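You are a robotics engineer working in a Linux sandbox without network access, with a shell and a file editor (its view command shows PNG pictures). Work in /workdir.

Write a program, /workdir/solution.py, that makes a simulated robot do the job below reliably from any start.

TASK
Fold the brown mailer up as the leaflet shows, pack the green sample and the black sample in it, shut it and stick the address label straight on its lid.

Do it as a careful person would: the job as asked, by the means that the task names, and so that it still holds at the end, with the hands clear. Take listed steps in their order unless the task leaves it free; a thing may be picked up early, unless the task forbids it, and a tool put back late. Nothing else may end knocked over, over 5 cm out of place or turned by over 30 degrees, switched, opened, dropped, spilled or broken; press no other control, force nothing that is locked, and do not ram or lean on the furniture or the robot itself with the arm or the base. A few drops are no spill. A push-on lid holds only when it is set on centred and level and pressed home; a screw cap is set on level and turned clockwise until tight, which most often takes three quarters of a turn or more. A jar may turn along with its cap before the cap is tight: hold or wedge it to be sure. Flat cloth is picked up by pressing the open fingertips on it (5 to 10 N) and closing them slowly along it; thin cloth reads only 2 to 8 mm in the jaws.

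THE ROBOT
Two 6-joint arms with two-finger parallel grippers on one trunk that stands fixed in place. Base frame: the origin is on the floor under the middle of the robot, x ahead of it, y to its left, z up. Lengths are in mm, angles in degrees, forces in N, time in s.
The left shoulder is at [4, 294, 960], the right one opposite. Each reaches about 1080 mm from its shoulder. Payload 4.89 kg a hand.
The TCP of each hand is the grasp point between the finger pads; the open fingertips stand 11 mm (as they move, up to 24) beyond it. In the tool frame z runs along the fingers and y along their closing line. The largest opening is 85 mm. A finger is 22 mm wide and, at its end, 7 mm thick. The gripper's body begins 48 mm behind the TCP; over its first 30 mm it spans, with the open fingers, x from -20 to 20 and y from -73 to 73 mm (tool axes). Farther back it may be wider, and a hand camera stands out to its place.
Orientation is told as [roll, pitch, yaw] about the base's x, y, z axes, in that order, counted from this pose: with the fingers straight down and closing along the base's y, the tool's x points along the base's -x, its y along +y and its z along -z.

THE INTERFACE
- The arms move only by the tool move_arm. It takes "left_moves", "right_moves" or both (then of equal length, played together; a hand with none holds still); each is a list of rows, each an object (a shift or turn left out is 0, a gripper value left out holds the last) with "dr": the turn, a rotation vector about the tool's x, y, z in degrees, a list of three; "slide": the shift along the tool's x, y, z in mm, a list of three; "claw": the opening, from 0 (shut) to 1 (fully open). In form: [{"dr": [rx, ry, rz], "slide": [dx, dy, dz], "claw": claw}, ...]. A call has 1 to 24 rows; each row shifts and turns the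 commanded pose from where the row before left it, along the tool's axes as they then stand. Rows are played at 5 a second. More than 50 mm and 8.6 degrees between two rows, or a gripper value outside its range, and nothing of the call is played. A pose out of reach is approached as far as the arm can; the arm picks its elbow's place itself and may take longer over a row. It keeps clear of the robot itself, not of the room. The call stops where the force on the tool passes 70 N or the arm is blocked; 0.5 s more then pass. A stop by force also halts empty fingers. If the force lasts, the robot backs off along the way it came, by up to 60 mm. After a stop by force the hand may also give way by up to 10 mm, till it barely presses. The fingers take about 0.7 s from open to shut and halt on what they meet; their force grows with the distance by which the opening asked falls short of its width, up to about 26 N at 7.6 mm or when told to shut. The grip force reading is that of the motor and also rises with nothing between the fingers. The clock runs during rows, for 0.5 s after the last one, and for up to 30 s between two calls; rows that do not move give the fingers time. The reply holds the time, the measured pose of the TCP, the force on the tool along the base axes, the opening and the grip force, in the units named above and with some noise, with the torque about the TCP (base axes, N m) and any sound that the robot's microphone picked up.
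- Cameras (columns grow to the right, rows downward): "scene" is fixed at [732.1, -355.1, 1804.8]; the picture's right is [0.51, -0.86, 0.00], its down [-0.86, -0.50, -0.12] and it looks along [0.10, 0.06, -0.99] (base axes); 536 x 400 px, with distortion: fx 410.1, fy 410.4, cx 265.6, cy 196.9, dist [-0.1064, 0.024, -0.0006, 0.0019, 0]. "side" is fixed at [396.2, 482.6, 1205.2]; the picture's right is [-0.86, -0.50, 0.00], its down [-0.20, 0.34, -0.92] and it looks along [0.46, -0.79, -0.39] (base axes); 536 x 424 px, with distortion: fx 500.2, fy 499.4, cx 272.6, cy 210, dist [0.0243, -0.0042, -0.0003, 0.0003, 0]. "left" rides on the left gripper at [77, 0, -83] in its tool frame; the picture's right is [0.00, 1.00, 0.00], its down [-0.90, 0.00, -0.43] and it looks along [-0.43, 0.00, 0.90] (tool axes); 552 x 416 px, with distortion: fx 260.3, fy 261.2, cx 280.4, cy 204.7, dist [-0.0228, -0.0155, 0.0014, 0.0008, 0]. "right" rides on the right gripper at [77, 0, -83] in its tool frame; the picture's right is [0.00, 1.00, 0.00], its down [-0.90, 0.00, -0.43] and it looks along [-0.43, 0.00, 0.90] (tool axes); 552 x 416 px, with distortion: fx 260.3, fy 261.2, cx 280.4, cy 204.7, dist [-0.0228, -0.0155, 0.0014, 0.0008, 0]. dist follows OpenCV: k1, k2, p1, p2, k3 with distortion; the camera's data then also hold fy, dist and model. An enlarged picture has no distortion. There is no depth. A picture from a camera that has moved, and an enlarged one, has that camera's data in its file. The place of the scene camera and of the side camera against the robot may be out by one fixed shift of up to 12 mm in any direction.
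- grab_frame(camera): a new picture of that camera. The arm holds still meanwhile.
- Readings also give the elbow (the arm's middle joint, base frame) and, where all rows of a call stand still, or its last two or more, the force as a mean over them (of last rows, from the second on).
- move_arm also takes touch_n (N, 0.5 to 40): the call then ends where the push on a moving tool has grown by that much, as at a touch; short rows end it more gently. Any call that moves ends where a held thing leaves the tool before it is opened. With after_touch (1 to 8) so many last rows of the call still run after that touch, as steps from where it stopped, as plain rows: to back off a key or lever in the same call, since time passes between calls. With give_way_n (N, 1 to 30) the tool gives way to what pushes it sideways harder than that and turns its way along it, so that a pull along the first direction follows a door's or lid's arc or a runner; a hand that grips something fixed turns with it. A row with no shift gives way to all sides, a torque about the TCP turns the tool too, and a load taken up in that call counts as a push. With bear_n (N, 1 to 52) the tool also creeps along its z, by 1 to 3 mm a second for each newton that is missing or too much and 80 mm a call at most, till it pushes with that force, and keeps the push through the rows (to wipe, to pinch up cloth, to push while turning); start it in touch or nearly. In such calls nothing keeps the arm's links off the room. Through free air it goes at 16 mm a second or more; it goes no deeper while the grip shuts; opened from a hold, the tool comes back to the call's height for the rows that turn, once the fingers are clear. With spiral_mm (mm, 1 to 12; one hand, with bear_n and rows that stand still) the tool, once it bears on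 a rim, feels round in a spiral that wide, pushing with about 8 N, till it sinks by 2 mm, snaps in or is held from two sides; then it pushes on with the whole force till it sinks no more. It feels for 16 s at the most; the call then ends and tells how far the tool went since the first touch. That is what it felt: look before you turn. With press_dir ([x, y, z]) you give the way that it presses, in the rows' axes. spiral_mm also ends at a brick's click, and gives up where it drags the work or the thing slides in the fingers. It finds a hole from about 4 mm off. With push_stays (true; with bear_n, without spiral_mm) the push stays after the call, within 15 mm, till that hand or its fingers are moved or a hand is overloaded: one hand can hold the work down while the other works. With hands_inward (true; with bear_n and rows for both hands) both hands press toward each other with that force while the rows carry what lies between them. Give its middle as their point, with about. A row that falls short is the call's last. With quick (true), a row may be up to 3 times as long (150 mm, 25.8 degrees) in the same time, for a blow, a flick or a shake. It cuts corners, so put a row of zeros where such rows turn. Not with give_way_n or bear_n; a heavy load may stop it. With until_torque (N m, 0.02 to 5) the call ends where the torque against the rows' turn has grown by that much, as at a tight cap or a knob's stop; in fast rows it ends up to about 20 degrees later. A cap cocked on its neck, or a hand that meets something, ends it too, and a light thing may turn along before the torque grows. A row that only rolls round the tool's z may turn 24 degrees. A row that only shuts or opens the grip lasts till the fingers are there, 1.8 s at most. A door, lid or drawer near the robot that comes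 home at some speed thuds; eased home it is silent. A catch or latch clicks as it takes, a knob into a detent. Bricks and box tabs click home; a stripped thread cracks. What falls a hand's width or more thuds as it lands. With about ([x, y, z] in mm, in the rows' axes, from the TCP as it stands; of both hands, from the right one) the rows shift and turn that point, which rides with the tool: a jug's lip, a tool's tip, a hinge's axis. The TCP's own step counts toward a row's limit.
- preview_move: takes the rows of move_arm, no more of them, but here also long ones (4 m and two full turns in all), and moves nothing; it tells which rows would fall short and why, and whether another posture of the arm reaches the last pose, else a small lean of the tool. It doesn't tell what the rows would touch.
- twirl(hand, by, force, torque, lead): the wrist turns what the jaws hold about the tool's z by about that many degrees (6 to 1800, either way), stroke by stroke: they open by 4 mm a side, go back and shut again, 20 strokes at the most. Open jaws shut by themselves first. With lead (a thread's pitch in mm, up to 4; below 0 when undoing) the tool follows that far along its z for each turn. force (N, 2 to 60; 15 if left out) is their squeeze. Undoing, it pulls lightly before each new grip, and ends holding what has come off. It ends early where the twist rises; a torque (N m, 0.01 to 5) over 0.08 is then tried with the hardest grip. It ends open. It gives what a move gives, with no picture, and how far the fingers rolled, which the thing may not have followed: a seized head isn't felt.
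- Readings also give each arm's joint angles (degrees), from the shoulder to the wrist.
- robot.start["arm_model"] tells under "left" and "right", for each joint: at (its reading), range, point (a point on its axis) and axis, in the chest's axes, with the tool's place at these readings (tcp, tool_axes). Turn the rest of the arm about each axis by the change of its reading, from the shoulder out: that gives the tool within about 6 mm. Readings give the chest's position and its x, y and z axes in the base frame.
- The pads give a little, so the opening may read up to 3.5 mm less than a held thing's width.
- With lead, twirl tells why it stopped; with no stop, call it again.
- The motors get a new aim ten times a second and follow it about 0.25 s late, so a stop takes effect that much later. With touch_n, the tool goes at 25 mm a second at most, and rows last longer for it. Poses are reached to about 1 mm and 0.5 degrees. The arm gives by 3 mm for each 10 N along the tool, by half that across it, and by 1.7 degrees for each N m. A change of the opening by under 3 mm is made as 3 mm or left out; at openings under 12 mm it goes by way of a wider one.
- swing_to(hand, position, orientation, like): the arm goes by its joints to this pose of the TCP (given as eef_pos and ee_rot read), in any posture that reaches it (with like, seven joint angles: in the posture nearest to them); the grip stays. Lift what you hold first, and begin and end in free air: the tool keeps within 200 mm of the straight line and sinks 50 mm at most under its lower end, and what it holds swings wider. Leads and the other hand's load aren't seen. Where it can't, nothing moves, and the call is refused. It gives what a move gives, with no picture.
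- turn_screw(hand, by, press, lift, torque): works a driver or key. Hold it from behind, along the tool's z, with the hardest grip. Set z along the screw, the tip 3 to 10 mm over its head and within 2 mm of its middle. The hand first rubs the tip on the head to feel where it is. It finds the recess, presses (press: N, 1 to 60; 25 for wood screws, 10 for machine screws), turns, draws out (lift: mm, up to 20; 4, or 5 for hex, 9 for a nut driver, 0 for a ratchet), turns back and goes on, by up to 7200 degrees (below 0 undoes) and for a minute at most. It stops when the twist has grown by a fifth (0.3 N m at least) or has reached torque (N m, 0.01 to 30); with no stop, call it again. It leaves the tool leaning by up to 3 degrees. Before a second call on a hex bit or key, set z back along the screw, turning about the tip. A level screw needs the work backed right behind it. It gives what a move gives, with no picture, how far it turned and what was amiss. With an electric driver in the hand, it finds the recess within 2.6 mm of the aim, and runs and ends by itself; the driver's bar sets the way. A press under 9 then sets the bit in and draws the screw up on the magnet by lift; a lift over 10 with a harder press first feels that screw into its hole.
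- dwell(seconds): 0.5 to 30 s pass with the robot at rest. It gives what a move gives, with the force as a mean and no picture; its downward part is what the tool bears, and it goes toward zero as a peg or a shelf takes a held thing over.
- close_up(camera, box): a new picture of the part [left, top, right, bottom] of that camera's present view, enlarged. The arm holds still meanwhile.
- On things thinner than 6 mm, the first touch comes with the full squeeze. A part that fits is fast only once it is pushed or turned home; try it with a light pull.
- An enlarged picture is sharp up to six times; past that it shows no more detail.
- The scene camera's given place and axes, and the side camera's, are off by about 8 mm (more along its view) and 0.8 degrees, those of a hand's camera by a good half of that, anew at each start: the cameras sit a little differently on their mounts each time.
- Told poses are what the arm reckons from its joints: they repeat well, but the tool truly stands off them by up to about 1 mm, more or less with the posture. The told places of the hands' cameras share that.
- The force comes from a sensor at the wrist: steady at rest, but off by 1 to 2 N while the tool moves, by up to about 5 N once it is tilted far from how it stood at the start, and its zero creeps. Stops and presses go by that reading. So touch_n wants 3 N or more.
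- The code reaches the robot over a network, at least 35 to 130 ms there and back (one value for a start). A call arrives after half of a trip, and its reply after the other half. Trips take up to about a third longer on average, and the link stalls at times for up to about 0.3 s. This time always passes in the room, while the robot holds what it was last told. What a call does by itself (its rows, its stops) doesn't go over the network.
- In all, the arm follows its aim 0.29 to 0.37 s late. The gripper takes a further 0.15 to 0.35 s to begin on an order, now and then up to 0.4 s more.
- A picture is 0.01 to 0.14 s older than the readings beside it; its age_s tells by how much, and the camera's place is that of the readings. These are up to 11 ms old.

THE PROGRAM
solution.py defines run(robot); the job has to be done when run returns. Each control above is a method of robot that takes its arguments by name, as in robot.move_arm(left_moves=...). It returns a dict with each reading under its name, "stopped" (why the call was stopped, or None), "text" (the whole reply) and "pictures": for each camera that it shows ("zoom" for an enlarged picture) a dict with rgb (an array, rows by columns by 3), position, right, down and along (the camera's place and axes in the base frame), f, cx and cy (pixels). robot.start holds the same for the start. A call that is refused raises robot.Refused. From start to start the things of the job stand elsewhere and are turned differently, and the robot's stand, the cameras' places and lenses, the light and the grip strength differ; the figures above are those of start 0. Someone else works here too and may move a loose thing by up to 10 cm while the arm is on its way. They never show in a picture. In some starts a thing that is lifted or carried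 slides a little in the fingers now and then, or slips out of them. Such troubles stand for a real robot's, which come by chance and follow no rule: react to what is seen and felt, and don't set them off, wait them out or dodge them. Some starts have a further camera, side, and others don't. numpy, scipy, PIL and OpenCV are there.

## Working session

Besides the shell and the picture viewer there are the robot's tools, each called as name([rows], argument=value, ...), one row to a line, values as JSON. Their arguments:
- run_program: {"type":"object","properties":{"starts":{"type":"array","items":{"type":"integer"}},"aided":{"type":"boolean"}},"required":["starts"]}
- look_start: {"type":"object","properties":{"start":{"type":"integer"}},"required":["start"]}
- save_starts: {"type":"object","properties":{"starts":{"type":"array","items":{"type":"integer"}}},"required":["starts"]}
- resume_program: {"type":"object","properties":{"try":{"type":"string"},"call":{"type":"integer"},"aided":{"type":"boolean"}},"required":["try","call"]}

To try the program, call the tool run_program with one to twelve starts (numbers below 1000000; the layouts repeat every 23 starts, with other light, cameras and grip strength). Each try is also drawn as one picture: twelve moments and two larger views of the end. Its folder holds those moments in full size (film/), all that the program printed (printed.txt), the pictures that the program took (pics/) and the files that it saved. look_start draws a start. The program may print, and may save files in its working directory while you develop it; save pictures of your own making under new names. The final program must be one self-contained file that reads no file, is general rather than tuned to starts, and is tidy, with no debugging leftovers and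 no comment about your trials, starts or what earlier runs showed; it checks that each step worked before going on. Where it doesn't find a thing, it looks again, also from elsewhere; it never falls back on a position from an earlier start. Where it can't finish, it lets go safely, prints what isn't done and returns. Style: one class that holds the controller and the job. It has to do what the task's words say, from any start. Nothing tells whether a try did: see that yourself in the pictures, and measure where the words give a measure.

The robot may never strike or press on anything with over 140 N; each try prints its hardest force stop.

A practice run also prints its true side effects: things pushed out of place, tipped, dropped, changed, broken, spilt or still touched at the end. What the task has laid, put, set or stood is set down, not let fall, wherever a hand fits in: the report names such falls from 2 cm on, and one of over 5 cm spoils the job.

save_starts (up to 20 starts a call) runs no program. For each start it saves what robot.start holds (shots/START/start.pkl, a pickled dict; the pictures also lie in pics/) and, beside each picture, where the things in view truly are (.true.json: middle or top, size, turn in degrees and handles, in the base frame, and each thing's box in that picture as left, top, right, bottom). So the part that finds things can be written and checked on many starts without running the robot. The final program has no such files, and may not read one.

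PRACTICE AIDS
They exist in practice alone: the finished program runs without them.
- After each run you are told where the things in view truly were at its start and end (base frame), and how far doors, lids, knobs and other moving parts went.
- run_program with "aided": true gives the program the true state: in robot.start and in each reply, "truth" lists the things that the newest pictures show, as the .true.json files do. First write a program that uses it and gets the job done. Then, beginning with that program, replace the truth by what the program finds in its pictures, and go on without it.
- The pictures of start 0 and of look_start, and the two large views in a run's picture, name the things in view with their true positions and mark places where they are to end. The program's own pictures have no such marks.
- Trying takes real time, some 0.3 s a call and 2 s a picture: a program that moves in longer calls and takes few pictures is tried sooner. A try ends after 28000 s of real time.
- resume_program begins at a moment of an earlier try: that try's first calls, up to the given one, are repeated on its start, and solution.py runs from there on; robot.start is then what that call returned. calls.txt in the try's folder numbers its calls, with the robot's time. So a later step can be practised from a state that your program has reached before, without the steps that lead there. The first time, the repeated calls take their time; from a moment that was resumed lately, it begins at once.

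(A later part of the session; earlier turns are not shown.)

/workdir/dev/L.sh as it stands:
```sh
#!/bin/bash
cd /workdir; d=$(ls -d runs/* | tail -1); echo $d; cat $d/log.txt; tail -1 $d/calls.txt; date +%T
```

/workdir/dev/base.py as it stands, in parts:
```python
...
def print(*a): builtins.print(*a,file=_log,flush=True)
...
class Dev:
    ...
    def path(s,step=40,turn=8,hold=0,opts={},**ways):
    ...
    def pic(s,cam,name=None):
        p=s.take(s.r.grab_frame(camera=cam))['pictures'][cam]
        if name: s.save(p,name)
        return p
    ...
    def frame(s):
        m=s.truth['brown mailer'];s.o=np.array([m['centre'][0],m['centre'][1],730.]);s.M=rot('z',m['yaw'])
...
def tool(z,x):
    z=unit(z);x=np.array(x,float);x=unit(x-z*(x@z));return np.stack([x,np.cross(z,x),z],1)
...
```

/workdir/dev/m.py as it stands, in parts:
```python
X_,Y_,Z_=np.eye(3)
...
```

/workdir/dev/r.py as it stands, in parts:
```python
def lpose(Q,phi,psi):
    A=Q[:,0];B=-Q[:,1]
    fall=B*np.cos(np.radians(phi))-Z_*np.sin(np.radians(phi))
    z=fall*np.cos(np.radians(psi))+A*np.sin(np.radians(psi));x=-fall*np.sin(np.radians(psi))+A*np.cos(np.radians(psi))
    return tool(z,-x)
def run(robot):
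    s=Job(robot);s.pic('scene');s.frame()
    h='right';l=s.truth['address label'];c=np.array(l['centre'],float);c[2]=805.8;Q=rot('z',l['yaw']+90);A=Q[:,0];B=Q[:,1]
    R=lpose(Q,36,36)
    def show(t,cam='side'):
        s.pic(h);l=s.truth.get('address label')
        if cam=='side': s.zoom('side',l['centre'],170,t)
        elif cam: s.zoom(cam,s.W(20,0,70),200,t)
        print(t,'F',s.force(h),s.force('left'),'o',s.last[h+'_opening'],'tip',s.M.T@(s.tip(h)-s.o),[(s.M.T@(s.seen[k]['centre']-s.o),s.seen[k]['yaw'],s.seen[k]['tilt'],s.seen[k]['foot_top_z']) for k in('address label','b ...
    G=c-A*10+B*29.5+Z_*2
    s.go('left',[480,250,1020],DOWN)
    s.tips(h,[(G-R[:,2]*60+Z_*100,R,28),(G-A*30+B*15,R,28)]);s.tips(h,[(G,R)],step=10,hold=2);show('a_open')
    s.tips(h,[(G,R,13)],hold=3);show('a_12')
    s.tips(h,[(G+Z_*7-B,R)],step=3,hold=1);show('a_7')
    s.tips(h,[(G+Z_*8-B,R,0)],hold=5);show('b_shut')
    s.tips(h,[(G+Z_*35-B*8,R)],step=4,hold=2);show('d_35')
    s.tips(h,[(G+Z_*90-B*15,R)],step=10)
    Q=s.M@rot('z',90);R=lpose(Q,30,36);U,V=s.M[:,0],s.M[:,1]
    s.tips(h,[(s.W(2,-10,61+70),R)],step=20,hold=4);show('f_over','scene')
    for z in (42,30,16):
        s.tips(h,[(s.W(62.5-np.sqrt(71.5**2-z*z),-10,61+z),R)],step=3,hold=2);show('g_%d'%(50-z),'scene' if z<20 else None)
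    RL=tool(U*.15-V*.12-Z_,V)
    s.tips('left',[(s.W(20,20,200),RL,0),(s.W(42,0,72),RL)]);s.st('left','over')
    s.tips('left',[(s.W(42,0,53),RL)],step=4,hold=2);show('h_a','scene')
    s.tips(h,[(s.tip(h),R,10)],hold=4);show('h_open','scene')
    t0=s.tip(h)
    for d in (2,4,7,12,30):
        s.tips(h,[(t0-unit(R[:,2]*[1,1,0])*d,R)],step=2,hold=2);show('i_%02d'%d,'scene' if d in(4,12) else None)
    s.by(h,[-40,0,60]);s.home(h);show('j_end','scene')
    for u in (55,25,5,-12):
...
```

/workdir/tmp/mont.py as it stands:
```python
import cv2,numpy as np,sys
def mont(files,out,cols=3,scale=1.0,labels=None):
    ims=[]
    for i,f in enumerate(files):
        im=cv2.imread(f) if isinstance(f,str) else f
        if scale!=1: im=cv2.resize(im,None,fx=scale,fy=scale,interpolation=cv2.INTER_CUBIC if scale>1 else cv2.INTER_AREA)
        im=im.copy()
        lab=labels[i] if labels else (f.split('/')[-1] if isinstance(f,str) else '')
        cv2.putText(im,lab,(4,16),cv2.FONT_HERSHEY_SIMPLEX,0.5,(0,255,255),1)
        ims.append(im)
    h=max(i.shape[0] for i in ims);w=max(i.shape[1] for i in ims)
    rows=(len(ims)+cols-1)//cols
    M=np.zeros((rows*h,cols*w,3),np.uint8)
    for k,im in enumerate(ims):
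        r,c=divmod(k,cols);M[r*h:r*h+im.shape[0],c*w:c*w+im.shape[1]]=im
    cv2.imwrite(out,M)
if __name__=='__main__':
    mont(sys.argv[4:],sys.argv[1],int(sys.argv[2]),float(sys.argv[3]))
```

resume_program(try="runs/027_start19", call=266, aided=true)

```text
start 19: the program crashed; ended at 574 s after 33 calls; force stops 0; side effects: ml label is still touched; picture: runs/038_start19/film.png
truly, at the start (base frame, mm): brown mailer middle [732.0, -298.0, 731.0], turned 67.0 degrees; green sample middle [799.0, 75.0, 738.0], turned 1.0 degrees; brown mailer inside top [729.0, -297.0, 733.0], turned 67.0 degrees; black sample middle [932.0, 37.0, 738.0], turned 160.0 degrees; address label middle [809.0, -570.0, 806.0], turned -59.0 degrees; brown mailer left lid wing middle [567.0, -329.0, 731.0], turned to 0.0 degrees (shut 90.0, open 0.0); brown mailer left back ear middle [630.0, -361.0, 731.0], turned to 0.0 degrees (shut 90.0, open 0.0); brown mailer left inner wall middle [662.0, -462.0, 731.0], turned to -0.0 degrees (shut 90.0, open 0.0); brown mailer tuck flap middle [543.0, -217.0, 731.0], turned to -0.0 degrees (shut 90.0, open 0.0); brown mailer left wall top middle [675.0, -432.0, 731.0], turned to -0.0 degrees (shut 90.0, open 0.0); brown mailer lid middle [603.0, -243.0, 731.0], turned to -0.0 degrees (shut 90.0, open 0.0); brown mailer left outer wall middle [688.0, -402.0, 731.0], turned to -0.0 degrees (shut 90.0, open 0.0); brown mailer back wall middle [667.0, -270.0, 731.0], turned to -0.0 degrees (shut 90.0, open 0.0); brown mailer left front ear middle [757.0, -415.0, 731.0], turned to -0.0 degrees (shut 90.0, open 0.0); brown mailer right lid wing middle [641.0, -158.0, 731.0], turned to 0.0 degrees (shut 90.0, open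 0.0); brown mailer right back ear middle [707.0, -181.0, 731.0], turned to 0.0 degrees (shut 90.0, open 0.0)
truly, at the end (base frame, mm): brown mailer middle [663.0, -153.0, 731.0], turned -96.0 degrees; address label middle [659.0, -178.0, 801.0], turned -96.0 degrees; brown mailer lid middle [663.0, -153.0, 789.0], turned to 91.2 degrees (shut 90.0, open 0.0); brown mailer tuck flap middle [624.0, -149.0, 761.0], turned to 88.3 degrees (shut 90.0, open 0.0); brown mailer front wall middle [621.0, -149.0, 761.0], turned to 89.3 degrees (shut 90.0, open 0.0); brown mailer left wall top middle [671.0, -73.0, 791.0], turned to 82.1 degrees (shut 90.0, open 0.0); brown mailer left lid wing middle [672.0, -83.0, 768.0], turned to 94.7 degrees (shut 90.0, open 0.0); brown mailer left inner wall middle [671.0, -77.0, 763.0], turned to 97.1 degrees (shut 90.0, open 0.0); brown mailer left front ear middle [647.0, -71.0, 759.0], turned to 89.3 degrees (shut 90.0, open 0.0); brown mailer left outer wall middle [671.0, -70.0, 761.0], turned to 89.6 degrees (shut 90.0, open 0.0); brown mailer back wall middle [704.0, -157.0, 761.0], turned to 91.1 degrees (shut 90.0, open 0.0); brown mailer right lid wing middle [658.0, -224.0, 768.0], turned to 93.2 degrees (shut 90.0, open 0.0); brown mailer right wall top middle [655.0, -233.0, 791.0], turned to 84.8 degrees (shut 90.0, open 0.0); brown mailer right inner wall middle [655.0, -229.0, 762.0], turned to 94.5 degrees (shut 90.0, open 0.0); brown mailer right front ear middle [631.0, -230.0, 759.0], turned to 89.3 degrees (shut 90.0, open 0.0); brown mailer right outer wall middle [655.0, -236.0, 761.0], turned to 89.5 degrees (shut 90.0, open 0.0)
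truly, parts that move: brown mailer left lid wing turns from 90 (shut) to 0 (open) degrees: 0 at the start, 0 to 94.8 on the way, 94.7 at the end; brown mailer left back ear turns from 90 (shut) to 0 (open) degrees: 0 at the start, 0 to 0 on the way, 0 at the end; brown mailer left inner wall turns from 90 (shut) to 0 (open) degrees: -0 at the start, -0 to 97.1 on the way, 97.1 at the end; brown mailer tuck flap turns from 90 (shut) to 0 (open) degrees: -0 at the start, -0 to 88.3 on the way, 88.3 at the end; brown mailer left wall top turns from 90 (shut) to 0 (open) degrees: -0 at the start, -0 to 82.1 on the way, 82.1 at the end; brown mailer lid turns from 90 (shut) to 0 (open) degrees: -0 at the start, -0 to 91.5 on the way, 91.2 at the end; brown mailer left outer wall turns from 90 (shut) to 0 (open) degrees: -0 at the start, -0 to 89.6 on the way, 89.6 at the end; brown mailer back wall turns from 90 (shut) to 0 (open) degrees: -0 at the start, -0 to 91.2 on the way, 91.1 at the end
Traceback (most recent call last):
  File "solution.py", line 377, in run
    s.tips('left',[(s.W(20,20,200),RL,0),(s.W(42,0,72),RL)]);s.st('left','over')
    ~~~~~~^^^^^^^^^^^^^^^^^^^^^^^^^^^^^^^^^^^^^^^^^^^^^^^^^^
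  File "solution.py", line 133, in tips
    return s.path(step=step,turn=turn,hold=hold,opts=k,**{h:out})
           ~~~~~~^^^^^^^^^^^^^^^^^^^^^^^^^^^^^^^^^^^^^^^^^^^^^^^^
  File "solution.py", line 55, in path
    if not rep['stopped'] and not opts and np.linalg.norm(s.pose(h)[0]-s.cmd[h][0])>30: s.st(h,'SHORT');print(s.last[h+'_joint angles']);raise Quit()
                                                                                                                                         ^^^^^^^^^^^^
<run_path>.Quit
```

```bash
cd /workdir && dev/L.sh; d=$(ls -d runs/* | tail -1); python3 tmp/mont.py tmp/a.png 5 0.7 $d/[a-j]_*.png $d/k.png
```

```text
runs/038_start19
a_open F [ 0.4 -0.8  3. ] [0.3 0.2 0.7] o 27.5 tip [381.9 163.   77.8] [(array([399.5, 188.8,  76. ]), -59.0, 0, [805.0, 806.0])] 91.5
a_12 F [ 0.4 -0.7  3. ] [0.5 0.1 0.6] o 12.8 tip [381.9 163.   77.8] [(array([399.5, 188.8,  77. ]), -59.0, 0, [805.0, 809.0])] 91.5
a_7 F [ 0.4 -0.8  2.5] [ 0.4 -0.1  0.8] o 12.8 tip [382.7 163.7  84.8] [(array([400.3, 189.9,  80. ]), -59.0, 0, [805.0, 815.0])] 91.5
b_shut F [ 1.5 -2.8  3. ] [0.7 0.1 0.6] o 0.3 tip [382.7 163.7  85.8] [(array([401.2, 191. ,  83. ]), -59.0, 1, [805.0, 822.0])] 91.5
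d_35 F [ 0.1 -1.2  2.3] [0.4 0.  0.5] o 0.3 tip [388.3 167.9 112.8] [(array([403. , 193.2,  97. ]), -59.0, 30, [805.0, 849.0])] 91.5
f_over F [-0.8 -2.1  1.4] [0.4 0.1 0.5] o 0.3 tip [  2. -10. 131.] [(array([ 28.2,  -0.1, 110. ]), -96.0, 36, [816.0, 865.0]), (array([0., 0., 1.]), -96.0, 0, [730.0, 733.0])] 91.5
g_8 F [-1.3 -1.3  1.7] [0.4 0.2 0.7] o 0.3 tip [  4.6 -10.  103. ] [(array([31.2, -0.7, 84. ]), -96.0, 33, [791.0, 836.0]), (array([0., 0., 1.]), -96.0, 0, [730.0, 733.0])] 91.5
g_20 F [-0.9 -1.9  1.9] [ 0.5 -0.1  0.7] o 0.3 tip [ -2.4 -10.   91. ] [(array([28.3, -1.1, 78. ]), -96.0, 22, [791.0, 824.0]), (array([0., 0., 1.]), -96.0, 0, [730.0, 733.0])] 91.4
g_34 F [-1.1 -1.8  1.6] [0.4 0.2 0.7] o 0.3 tip [ -7.2 -10.   77. ] [(array([25.3, -1.4, 71. ]), -96.0, 8, [791.0, 810.0]), (array([0., 0., 1.]), -96.0, 0, [730.0, 733.0])] 91.3
  text: left hand out of reach, approached as far as the arm can: row 19 (row 19: joint 6 at its end (1 is at the shoulder); short by 7.0 mm and 3.0 degrees)
SHORT t 573.5 l err [-19.5  74.   73.8] F [-0.5  1.1  0.5] o 5.2
[29.1, 46.3, 0.0, 50.0, 91.1, 80.9, 175.2]
299 573.5 s move_arm
19:19:03[ WARN:0@0.036] global loadsave.cpp:275 findDecoder imread_('runs/038_start19/k.png'): can't open/read file: check file path/integrity
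Traceback (most recent call last):
  File "/workdir/tmp/mont.py", line 18, in <module>
    mont(sys.argv[4:],sys.argv[1],int(sys.argv[2]),float(sys.argv[3]))
    ~~~~^^^^^^^^^^^^^^^^^^^^^^^^^^^^^^^^^^^^^^^^^^^^^^^^^^^^^^^^^^^^^^
  File "/workdir/tmp/mont.py", line 6, in mont
    if scale!=1: im=cv2.resize(im,None,fx=scale,fy=scale,interpolation=cv2.INTER_CUBIC if scale>1 else cv2.INTER_AREA)
                    ~~~~~~~~~~^^^^^^^^^^^^^^^^^^^^^^^^^^^^^^^^^^^^^^^^^^^^^^^^^^^^^^^^^^^^^^^^^^^^^^^^^^^^^^^^^^^^^^^^
cv2.error: OpenCV(4.12.0) /io/opencv/modules/imgproc/src/resize.cpp:4208: error: (-215:Assertion failed) !ssize.empty() in function 'resize'
```

View /workdir/tmp/a.png

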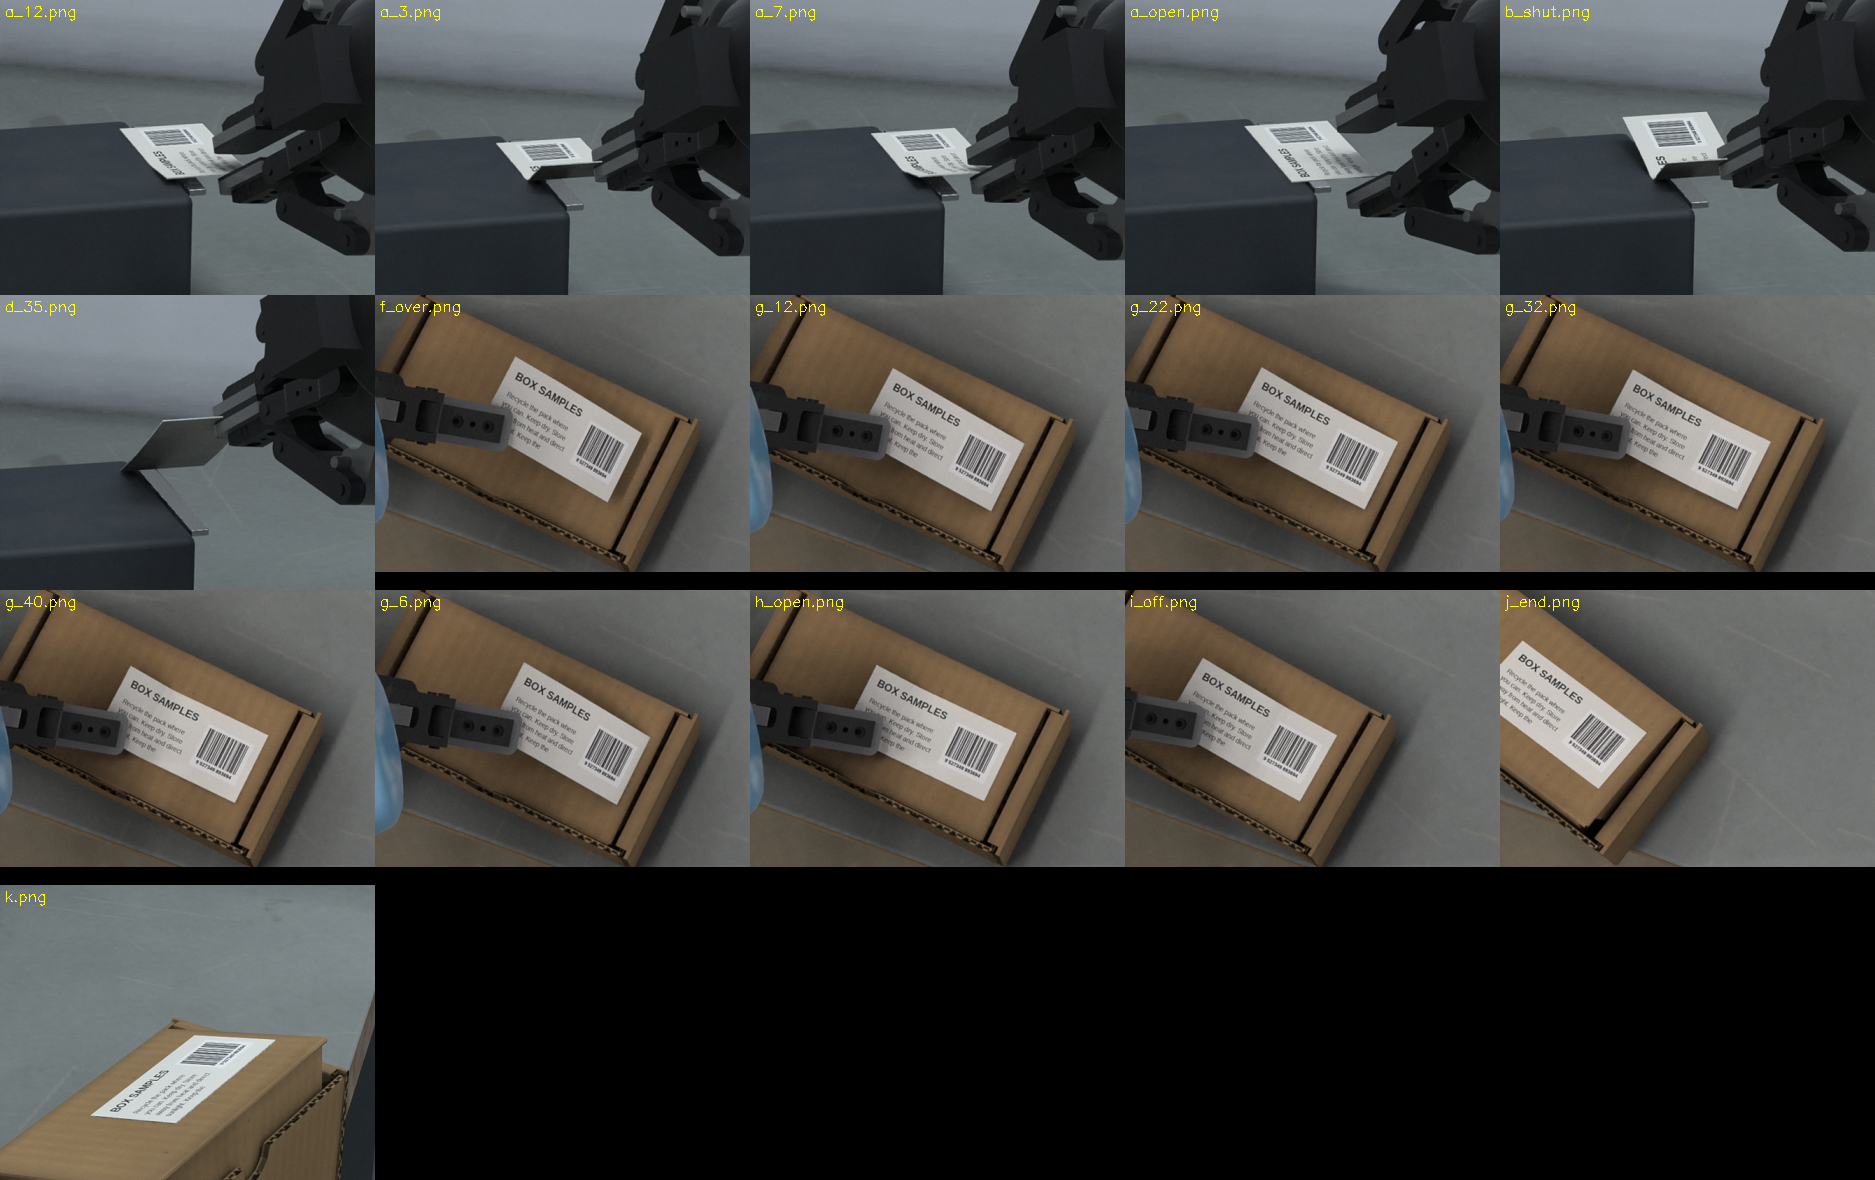

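```bash
cd /workdir && cat tmp/mont.py && python3 - <<'E'
import re
s=open('/workdir/dev/r.py').read()
a=s.index("    G=c-A*10");b=s.index("    RL=tool")
open('/workdir/dev/r_label.py','w').write(s)
s=s[:a]+"    R=s.cmd[h][1];s.claw[h]=0;U,V=s.M[:,0],s.M[:,1]\n"+s[b:].replace("RL=tool(U*.15-V*.12-Z_,V)","RL=tool(U*.15-V*.12-Z_,U)")
s=s.replace("s.pic('scene');s.frame()","s.pic('scene');s.pic('right');s.frame()")
open('/workdir/dev/r.py','w').write(s)
E
sed -i 's/^def mont(\(.*\)):$/def mont(\1):\n    import os\n    files=[f for f in files if os.path.exists(f)]/' tmp/mont.py; head -8 tmp/mont.py; cat dev/base.py dev/m.py dev/r.py > solution.py
```

```text
import cv2,numpy as np,sys
def mont(files,out,cols=3,scale=1.0,labels=None):
    ims=[]
    for i,f in enumerate(files):
        im=cv2.imread(f) if isinstance(f,str) else f
        if scale!=1: im=cv2.resize(im,None,fx=scale,fy=scale,interpolation=cv2.INTER_CUBIC if scale>1 else cv2.INTER_AREA)
        im=im.copy()
        lab=labels[i] if labels else (f.split('/')[-1] if isinstance(f,str) else '')
        cv2.putText(im,lab,(4,16),cv2.FONT_HERSHEY_SIMPLEX,0.5,(0,255,255),1)
        ims.append(im)
    h=max(i.shape[0] for i in ims);w=max(i.shape[1] for i in ims)
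    rows=(len(ims)+cols-1)//cols
    M=np.zeros((rows*h,cols*w,3),np.uint8)
    for k,im in enumerate(ims):
        r,c=divmod(k,cols);M[r*h:r*h+im.shape[0],c*w:c*w+im.shape[1]]=im
    cv2.imwrite(out,M)
if __name__=='__main__':
    mont(sys.argv[4:],sys.argv[1],int(sys.argv[2]),float(sys.argv[3]))
import cv2,numpy as np,sys
def mont(files,out,cols=3,scale=1.0,labels=None):
    import os
    files=[f for f in files if os.path.exists(f)]
    ims=[]
    for i,f in enumerate(files):
        im=cv2.imread(f) if isinstance(f,str) else f
        if scale!=1: im=cv2.resize(im,None,fx=scale,fy=scale,interpolation=cv2.INTER_CUBIC if scale>1 else cv2.INTER_AREA)
```

resume_program(try="runs/038_start19", call=298, aided=true)

```text
start 19: the program ran to its end; ended at 616 s after 45 calls; force stops 0; side effects: none; picture: runs/039_start19/film.png
truly, at the start (base frame, mm): brown mailer middle [732.0, -298.0, 731.0], turned 67.0 degrees; green sample middle [799.0, 75.0, 738.0], turned 1.0 degrees; brown mailer inside top [729.0, -297.0, 733.0], turned 67.0 degrees; black sample middle [932.0, 37.0, 738.0], turned 160.0 degrees; address label middle [809.0, -570.0, 806.0], turned -59.0 degrees; brown mailer left lid wing middle [567.0, -329.0, 731.0], turned to 0.0 degrees (shut 90.0, open 0.0); brown mailer left back ear middle [630.0, -361.0, 731.0], turned to 0.0 degrees (shut 90.0, open 0.0); brown mailer left inner wall middle [662.0, -462.0, 731.0], turned to -0.0 degrees (shut 90.0, open 0.0); brown mailer tuck flap middle [543.0, -217.0, 731.0], turned to -0.0 degrees (shut 90.0, open 0.0); brown mailer left wall top middle [675.0, -432.0, 731.0], turned to -0.0 degrees (shut 90.0, open 0.0); brown mailer lid middle [603.0, -243.0, 731.0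], turned to -0.0 degrees (shut 90.0, open 0.0); brown mailer left outer wall middle [688.0, -402.0, 731.0], turned to -0.0 degrees (shut 90.0, open 0.0); brown mailer back wall middle [667.0, -270.0, 731.0], turned to -0.0 degrees (shut 90.0, open 0.0); brown mailer left front ear middle [757.0, -415.0, 731.0], turned to -0.0 degrees (shut 90.0, open 0.0); brown mailer right lid wing middle [641.0, -158.0, 731.0], turned to 0.0 degrees (shut 90.0, open 0.0); brown mailer right back ear middle [707.0, -181.0, 731.0], turned to 0.0 degrees (shut 90.0, open 0.0)
truly, at the end (base frame, mm): address label middle [661.0, -176.0, 790.0], turned -97.0 degrees; brown mailer right wall top middle [656.0, -233.0, 791.0], turned to 84.8 degrees (shut 90.0, open 0.0); brown mailer right front ear middle [632.0, -230.0, 759.0], turned to 89.3 degrees (shut 90.0, open 0.0); brown mailer right outer wall middle [655.0, -236.0, 761.0], turned to 89.5 degrees (shut 90.0, open 0.0); brown mailer right inner wall middle [656.0, -229.0, 762.0], turned to 94.5 degrees (shut 90.0, open 0.0); brown mailer right lid wing middle [659.0, -224.0, 768.0], turned to 93.2 degrees (shut 90.0, open 0.0); brown mailer left wall top middle [672.0, -73.0, 791.0], turned to 82.1 degrees (shut 90.0, open 0.0); brown mailer left outer wall middle [673.0, -70.0, 761.0], turned to 89.6 degrees (shut 90.0, open 0.0); brown mailer lid middle [664.0, -153.0, 789.0], turned to 91.5 degrees (shut 90.0, open 0.0); brown mailer left inner wall middle [672.0, -77.0, 763.0], turned to 97.1 degrees (shut 90.0, open 0.0); brown mailer front wall middle [622.0, -149.0, 761.0], turned to 89.1 degrees (shut 90.0, open 0.0); brown mailer tuck flap middle [625.0, -149.0, 761.0], turned to 88.1 degrees (shut 90.0, open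 0.0); brown mailer left lid wing middle [674.0, -83.0, 768.0], turned to 94.7 degrees (shut 90.0, open 0.0); brown mailer back wall middle [705.0, -157.0, 761.0], turned to 91.3 degrees (shut 90.0, open 0.0); label feeder middle [864.0, -538.0, 767.0], turned -59.0 degrees
truly, parts that move: brown mailer left lid wing turns from 90 (shut) to 0 (open) degrees: 0 at the start, 0 to 94.8 on the way, 94.7 at the end; brown mailer left back ear turns from 90 (shut) to 0 (open) degrees: 0 at the start, 0 to 0 on the way, 0 at the end; brown mailer left inner wall turns from 90 (shut) to 0 (open) degrees: -0 at the start, -0 to 97.1 on the way, 97.1 at the end; brown mailer tuck flap turns from 90 (shut) to 0 (open) degrees: -0 at the start, -0 to 88.3 on the way, 88.1 at the end; brown mailer left wall top turns from 90 (shut) to 0 (open) degrees: -0 at the start, -0 to 82.1 on the way, 82.1 at the end; brown mailer lid turns from 90 (shut) to 0 (open) degrees: -0 at the start, -0 to 91.5 on the way, 91.5 at the end; brown mailer left outer wall turns from 90 (shut) to 0 (open) degrees: -0 at the start, -0 to 89.6 on the way, 89.6 at the end; brown mailer back wall turns from 90 (shut) to 0 (open) degrees: -0 at the start, -0 to 91.3 on the way, 91.3 at the end
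```

```bash
cd /workdir && dev/L.sh; d=$(ls -d runs/* | tail -1); rm tmp/a.png; python3 tmp/mont.py tmp/a.png 4 0.7 $d/[a-j]_*.png $d/k.png
```

```text
runs/039_start19
over t 572.3 l err [1.7 0.6 2.5] F [-0.4  0.1  0.7] o 0.0
h_a F [ 0.1 -3.  -2.4] [-4.1  2.6 16.4] o 0.3 tip [ -6.6 -11.9  75.7] [(array([25.2, -0.4, 70. ]), -96.0, 9, [791.0, 810.0]), (array([0., 0., 1.]), -96.0, 0, [730.0, 733.0])] 91.5
h_open F [-0.6 -1.8  1.6] [-2.2  1.9 14.2] o 9.9 tip [ -6.6 -11.9  75.7] [(array([24.2, -0.5, 68. ]), -96.0, 4, [790.0, 806.0]), (array([-0.1,  1. ,  1. ]), -96.0, 0, [730.0, 733.0])] 91.5
i_02 F [-0.6 -1.4  1.9] [-1.8  1.7 14.5] o 9.9 tip [ -8.1 -13.2  75.7] [(array([24.2, -0.5, 68. ]), -96.0, 4, [790.0, 806.0]), (array([-0.1,  1. ,  1. ]), -96.0, 0, [730.0, 733.0])] 91.5
i_04 F [-1.1 -2.   1.6] [-1.8  1.6 14.5] o 9.9 tip [ -9.7 -14.5  75.7] [(array([24.2, -0.5, 67. ]), -96.0, 4, [790.0, 805.0]), (array([-0.1,  1. ,  1. ]), -96.0, 0, [730.0, 733.0])] 91.5
i_07 F [-0.9 -1.8  1.6] [-1.7  1.5 14.3] o 9.9 tip [-11.9 -16.5  75.7] [(array([24.2, -0.5, 67. ]), -96.0, 4, [790.0, 804.0]), (array([-0.1,  1. ,  1. ]), -96.0, 0, [730.0, 733.0])] 91.5
i_12 F [-0.7 -1.6  1.8] [-1.6  1.3 14.3] o 9.9 tip [-15.8 -19.7  75.7] [(array([23.2, -0.6, 66. ]), -96.0, 4, [790.0, 802.0]), (array([-0.1,  1. ,  1. ]), -96.0, 0, [730.0, 733.0])] 91.5
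i_30 F [-0.8 -1.8  1.6] [-1.7  1.4 14.1] o 9.9 tip [-29.5 -31.4  75.7] [(array([23.2, -0.6, 62. ]), -96.0, 4, [790.0, 794.0]), (array([-0.1,  1. ,  1. ]), -96.0, 0, [730.0, 733.0])] 91.5
j_end F [ 0.7 -0.2  0.2] [-1.9  1.8 14. ] o 9.9 tip [ 310.3 -111.2  225.7] [(array([23.2, -0.6, 62. ]), -96.0, 4, [790.0, 794.0]), (array([-0.1,  1. ,  1. ]), -96.0, 0, [730.0, 733.0])] 91.5
55 F [0.4 0.  0.1] [-3.  2. 13.] o 9.9 tip [ 310.3 -111.2  225.7] [(array([23.1,  0.4, 60. ]), -96.0, 3, [789.0, 791.0]), (array([-0.1,  1. ,  1. ]), -96.0, 0, [730.0, 733.0])] 91.5
25 F [0.6 0.  0.1] [-3.5  2.4 12.3] o 9.9 tip [ 310.3 -111.2  225.7] [(array([23.1,  0.4, 60. ]), -96.0, 3, [789.0, 791.0]), (array([-0.1,  1. ,  1. ]), -96.0, 0, [730.0, 733.0])] 91.5
5 F [ 1.  -0.1  0.2] [-3.7  2.8 12.6] o 9.9 tip [ 310.3 -111.2  225.7] [(array([23.1,  0.4, 60. ]), -97.0, 3, [789.0, 791.0]), (array([-0.1,  1. ,  1. ]), -96.0, 0, [730.0, 733.0])] 91.5
-12 F [ 0.5 -0.3  0.1] [-2.9  2.1 12.3] o 9.9 tip [ 310.3 -111.2  225.7] [(array([23.1,  0.4, 60. ]), -97.0, 3, [789.0, 791.0]), (array([-0.1,  1. ,  1. ]), -96.0, 0, [730.0, 733.0])] 91.5
j_fin F [ 0.4 -0.6 -0.5] [-0.5 -0.2  0.5] o 9.9 tip [ 310.3 -111.2  225.7] [(array([23.1,  0.4, 60. ]), -97.0, 3, [789.0, 791.0]), (array([-0.1,  1. ,  1. ]), -96.0, 0, [730.0, 733.0])] 91.5
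343 616.3 s close_up
19:21:52
```

View /workdir/tmp/a.png

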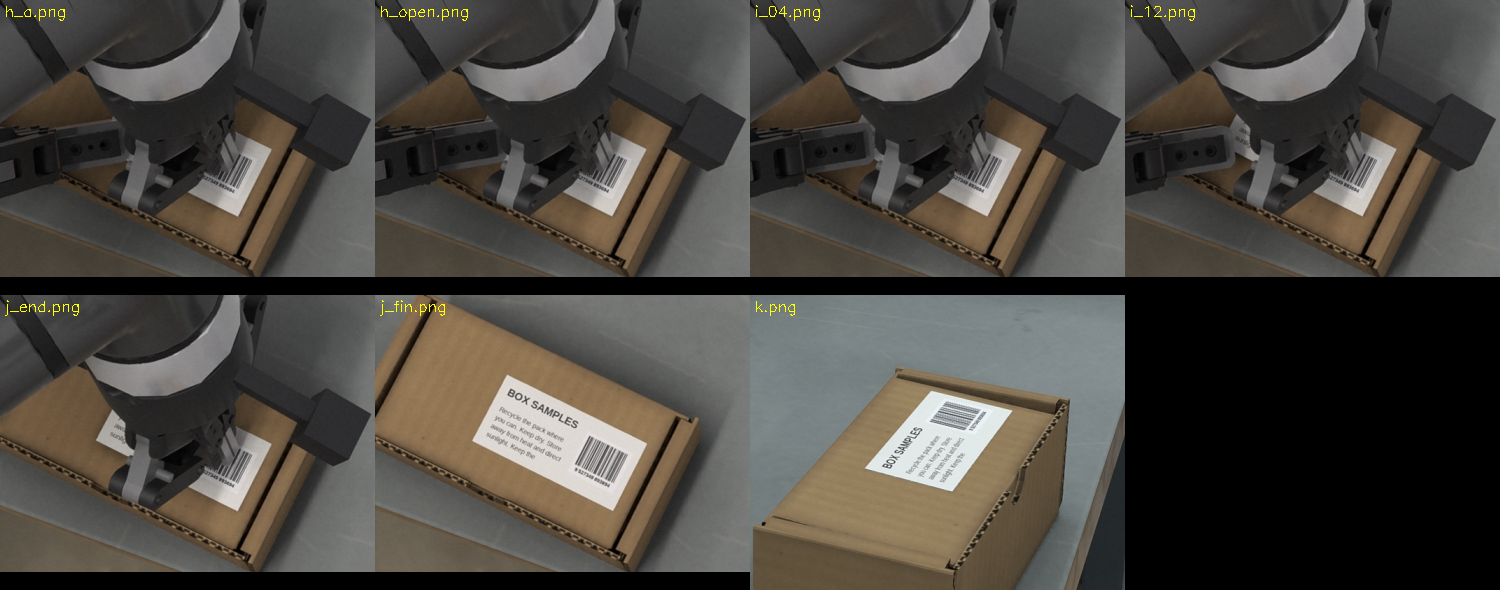

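```bash
cd /workdir
python3 - <<'E'
import pickle,numpy as np,sys,cv2
sys.path.insert(0,'tmp');from mont import mont
np.set_printoptions(precision=2,suppress=True)
for s in range(23):
    d=pickle.load(open(f'shots/{s}/start.pkl','rb'));P=d['pictures'];p=P['scene']
    print(s,np.round(p['position']),np.array(p['along']),'f%.0f'%p['f'],p['rgb'].shape[:2],'side' in P and (np.round(P['side']['position']).tolist()),'hand',P['right']['rgb'].shape[:2],round(P['right']['f']),d['chest position'],d['left_eef_pos'],d['right_eef_pos'])
mont([f'shots/{s}/pics/000_scene.png' for s in range(23)],'tmp/a.png',6,0.6,[str(s) for s in range(23)])
E
```

```text
0 [ 732. -355. 1805.] [ 0.1   0.06 -0.99] f410 (400, 536) [396.0, 483.0, 1205.0] hand (416, 552) 260 [-0.1, -0.0, 960.0] [558.1, 51.0, 1044.0] [490.2, -373.3, 985.8]
1 [ 574.  -53. 1739.] [ 0.15 -0.24 -0.96] f298 (400, 536) [403.0, 491.0, 1126.0] hand (416, 552) 260 [-0.0, 0.1, 960.2] [625.4, 59.6, 1009.3] [476.7, -468.3, 1065.5]
2 [ 525. -328. 1796.] [ 0.12 -0.07 -0.99] f368 (400, 536) [143.0, 341.0, 1083.0] hand (416, 552) 260 [-0.1, -0.1, 960.2] [623.5, 46.3, 983.4] [463.3, -430.4, 976.5]
3 [ 769. -402. 1777.] [-0.08 -0.02 -1.  ] f394 (400, 536) [518.0, 422.0, 1229.0] hand (416, 552) 260 [-0.0, -0.1, 959.8] [559.2, -31.8, 974.4] [426.2, -518.8, 1041.1]
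4 [ 643. -363. 1779.] [ 0.15  0.01 -0.99] f362 (400, 536) [535.0, 482.0, 1234.0] hand (416, 552) 260 [-0.1, -0.1, 959.8] [560.2, 15.7, 1027.1] [608.1, -488.7, 984.1]
5 [ 439. -119. 2039.] [ 0.24 -0.13 -0.96] f488 (400, 536) [220.0, 704.0, 1191.0] hand (416, 552) 260 [-0.0, 0.0, 960.0] [618.9, 14.8, 975.4] [572.1, -503.8, 1026.6]
6 [ 544. -341. 1764.] [ 0.19 -0.02 -0.98] f389 (400, 536) [427.0, 406.0, 1252.0] hand (416, 552) 260 [-0.0, -0.2, 960.1] [559.8, -24.2, 1019.3] [589.3, -484.0, 1060.0]
7 [ 559. -131. 1794.] [ 0.16 -0.15 -0.98] f345 (400, 536) [598.0, 545.0, 1252.0] hand (416, 552) 260 [0.0, 0.1, 960.0] [599.6, 135.5, 1017.6] [485.4, -362.2, 1068.8]
8 [ 607. -298. 1735.] [ 0.1  -0.03 -0.99] f365 (400, 536) [481.0, 450.0, 1114.0] hand (416, 552) 260 [0.1, -0.2, 960.0] [641.0, -8.0, 1001.2] [495.6, -566.6, 1018.1]
9 [ 562. -258. 1751.] [ 0.14 -0.03 -0.99] f385 (400, 536) [584.0, 494.0, 1197.0] hand (416, 552) 260 [-0.0, 0.0, 960.0] [557.2, 58.9, 1063.8] [556.3, -584.9, 987.9]
10 [ 524. -508. 1702.] [ 0.21  0.15 -0.97] f407 (400, 536) [375.0, 366.0, 1145.0] hand (416, 552) 260 [-0.0, 0.2, 960.0] [469.5, -70.5, 1065.6] [418.1, -474.3, 1003.8]
11 [ 608. -228. 1739.] [ 0.17 -0.12 -0.98] f272 (400, 536) [451.0, 427.0, 1108.0] hand (416, 552) 260 [-0.0, 0.1, 960.2] [560.6, -9.7, 1013.7] [553.0, -450.7, 1054.1]
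12 [ 617. -248. 1745.] [ 0.09 -0.1  -0.99] f334 (400, 536) [447.0, 863.0, 1083.0] hand (416, 552) 260 [-0.1, 0.1, 960.0] [554.4, 81.4, 991.9] [466.4, -430.1, 1068.8]
13 [ 539. -398. 1771.] [ 0.24  0.1  -0.97] f427 (400, 536) [320.0, 456.0, 1112.0] hand (416, 552) 260 [0.1, -0.0, 960.0] [557.8, 54.1, 1068.7] [434.4, -524.7, 1026.8]
14 [ 450. -193. 1717.] [ 0.37 -0.1  -0.92] f439 (400, 536) [318.0, 421.0, 1031.0] hand (416, 552) 260 [0.2, -0.1, 960.2] [557.8, 53.2, 1040.0] [627.9, -507.6, 1045.6]
15 [ 572. -422. 1772.] [ 0.17  0.02 -0.99] f401 (400, 536) [425.0, 362.0, 1174.0] hand (416, 552) 260 [-0.1, 0.0, 959.9] [467.8, -77.6, 1055.3] [422.3, -442.4, 1015.3]
16 [ 595. -502. 1725.] [ 0.08  0.16 -0.98] f374 (400, 536) [529.0, 403.0, 1154.0] hand (416, 552) 260 [0.1, -0.1, 960.0] [553.8, -87.6, 966.1] [489.1, -542.2, 1067.7]
17 [ 532.  -86. 1720.] [ 0.17 -0.23 -0.96] f307 (400, 536) [359.0, 444.0, 1096.0] hand (416, 552) 260 [0.0, -0.2, 960.0] [559.8, 28.8, 1022.6] [522.8, -561.1, 1037.1]
18 [ 564. -485. 1738.] [ 0.1   0.15 -0.98] f315 (400, 536) [289.0, 372.0, 1119.0] hand (416, 552) 260 [-0.1, 0.0, 960.1] [558.5, -45.0, 1065.5] [571.9, -495.4, 1008.0]
19 [ 524. -323. 1752.] [ 0.26  0.09 -0.96] f419 (400, 536) [510.0, 550.0, 1179.0] hand (416, 552) 260 [0.1, -0.1, 960.0] [547.7, 118.2, 1055.4] [447.9, -414.5, 1009.2]
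20 [ 392. -554. 2079.] [ 0.3   0.16 -0.94] f492 (400, 536) [465.0, 537.0, 1106.0] hand (416, 552) 260 [-0.1, 0.0, 960.2] [643.7, 61.7, 997.1] [577.7, -526.2, 1007.2]
21 [ 658. -322. 1727.] [ 0.12  0.09 -0.99] f396 (400, 536) [476.0, 491.0, 1052.0] hand (416, 552) 260 [0.0, -0.1, 960.1] [602.2, 65.6, 1043.6] [548.3, -478.9, 976.7]
22 [ 515. -220. 1771.] [ 0.19 -0.09 -0.98] f405 (400, 536) [162.0, 346.0, 1074.0] hand (416, 552) 260 [-0.1, 0.0, 960.0] [598.5, -16.1, 987.1] [548.8, -544.7, 1037.0]
```

View /workdir/tmp/a.png

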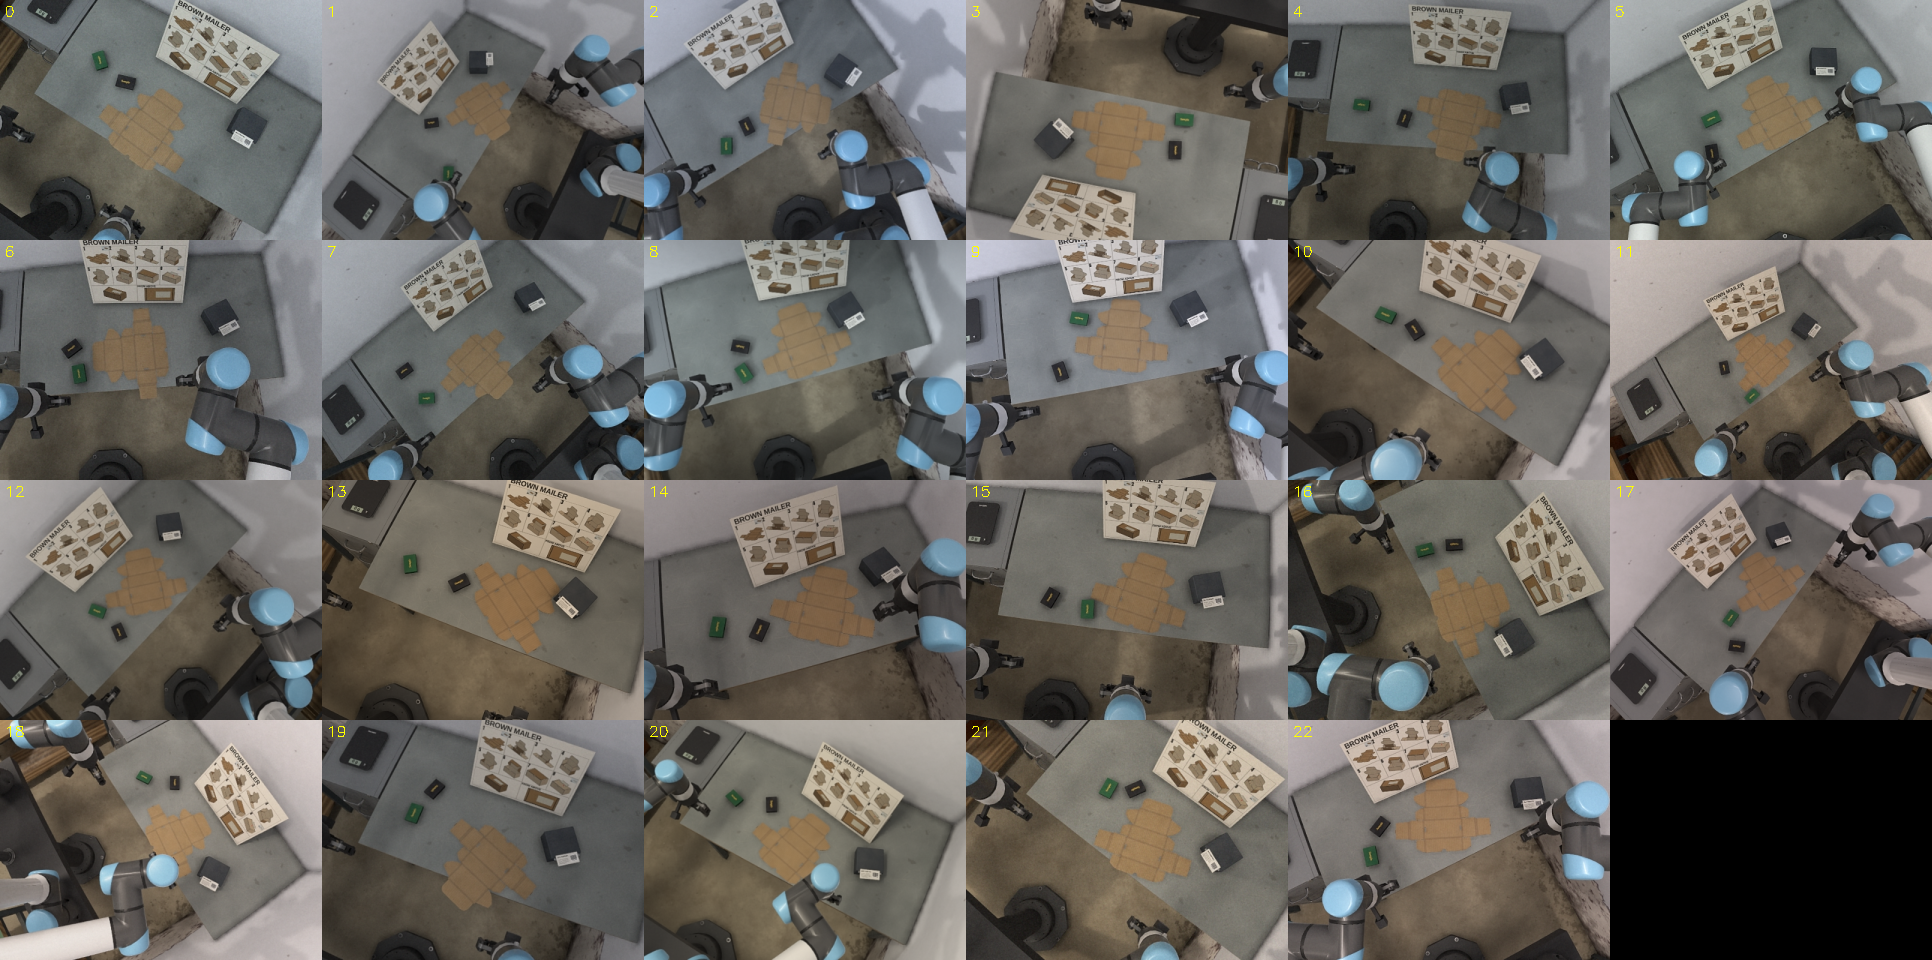

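```bash
cd /workdir && cat dev/geo.py | head -40; ls runs/003_start4 runs/004_start5 runs/005_start11 | head -70; cat runs/039_start19/pics/$(ls runs/039_start19/pics | grep zoom.json | head -1); cat runs/039_start19/pics/$(ls runs/039_start19/pics | grep right.json | head -1)
```

```text
"""offline geometry: mailer panels + grippers, distances and drawing (mailer frame, z=0 table)"""
import numpy as np, cv2
from scipy.spatial import ConvexHull
from scipy.spatial.transform import Rotation as Rot
np.set_printoptions(precision=1,suppress=True,linewidth=200)
def rot(axis,deg):
    a=np.array({'x':[1,0,0],'y':[0,1,0],'z':[0,0,1]}[axis] if isinstance(axis,str) else axis,float)
    return Rot.from_rotvec(a/np.linalg.norm(a)*np.radians(deg)).as_matrix()
def unit(v): v=np.array(v,float);return v/np.linalg.norm(v)
def tool(z,x):
    z=unit(z);x=np.array(x,float);x=unit(x-z*(x@z));return np.stack([x,np.cross(z,x),z],1)
def tip_len(o):
    s=(o/2-5.7)/57.5
    return 11+57.5*(np.sqrt(1-s*s)-0.768)
def rectp(u0,u1,v0,v1): return [(u0,v0),(u1,v0),(u1,v1),(u0,v1)]
P={'B':(None,None,None,rectp(-83.3,83.3,-41.5,41.5)),
 'F':('B',(0,-41.5),(-1,0),rectp(-80,80,-100.6,-41.5)),
 'K':('B',(0,41.5),(1,0),rectp(-80,80,41.5,100.6)),
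 'L':('K',(0,100.6),(1,0),rectp(-73,73,100.6,180.1)),
 'T':('L',(0,180.1),(1,0),[(-69,180.1),(69,180.1),(69,220),(57,232),(-57,232),(-69,220)])}
for s,n in((1,'r'),(-1,'l')):
    m=lambda L:[(s*u,v) for u,v in L]
    P['Ef'+n]=('F',(s*79.9,0),(0,-s),m([(79.9,-45),(118.5,-45),(118.5,-84),(95,-99),(79.9,-99)]))
    P['Ek'+n]=('K',(s*79.9,0),(0,-s),m([(79.9,45),(118.5,45),(118.5,84),(95,99),(79.9,99)]))
    P['W'+n]=('L',(s*72,0),(0,-s),m([(72,104),(92,108),(110,120),(123,138),(123,158),(72,175)]))
    P['O'+n]=('B',(s*83.3,0),(0,-s),m(rectp(83.3,142.4,-43.3,43.3)))
    P['P'+n]=('O'+n,(s*142.4,0),(0,-s),m(rectp(142.4,149.1,-41,41)))
    P['I'+n]=('P'+n,(s*149.1,0),(0,-s),m([(149.1,-39.5),(208.5,-36.3),(208.5,36.3),(149.1,39.5)]))
def frames(A):
    F={}
    for k,(par,pt,ax,poly) in P.items():
        if par is None: F[k]=(np.eye(3),np.zeros(3));continue
        R,t=F[par];Q=rot([ax[0],ax[1],0],A.get(k,0));p=np.array([pt[0],pt[1],1.45])
        F[k]=(R@Q,t+R@(p-Q@p))
    return F
_S={}
def samples(k):
    if k not in _S:
        poly=np.array(P[k][3],np.float32);pts=[]
        for a,b in zip(poly,np.roll(poly,-1,0)): pts+=list(np.linspace(a,b,int(np.linalg.norm(b-a)/1.5)+2))
runs/003_start4:
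blank.png
calls.txt
feeder.png
film
film.png
leaf.png
leaf0.png
leaf1.png
leaf2.png
leaf3.png
leafb.png
pics
printed.txt
solution.py

runs/004_start5:
calls.txt
closed.pkl
closed.png
film
film.png
grip.pkl
grip.png
pics
printed.txt
solution.py
top.pkl
top.png
z0.pkl
z0.png
z1.pkl
z1.png
z2.pkl
z2.png
z3.pkl
z3.png

runs/005_start11:
calls.txt
f120.pkl
f120.png
f145.pkl
f145.png
f60.pkl
f60.png
f90.pkl
f90.png
film
film.png
free.pkl
free.png
h120.pkl
h120.png
h145.pkl
h145.png
h60.pkl
h60.png
h90.pkl
h90.png
lift.pkl
lift.png
pics
printed.txt
solution.py
{"position": [523.8, -323.2, 1752.4], "right": [0.3427, -0.9395, 0.0], "down": [-0.9038, -0.3297, -0.2728], "along": [0.2563, 0.0935, -0.9621], "f": 2528.4, "cx": 518.4, "cy": -24.8, "age_s": 0.109}{"position": [530.4, -97.0, 825.1], "right": [0.0505, 0.4938, -0.8681], "down": [0.5491, 0.7124, 0.4372], "along": [0.8343, -0.4987, -0.2352], "f": 260.3, "cx": 280.4, "cy": 204.7, "fy": 261.2, "dist": [-0.0228, -0.0155, 0.0014, 0.0008, 0], "model": "radial", "age_s": 0.092}
```

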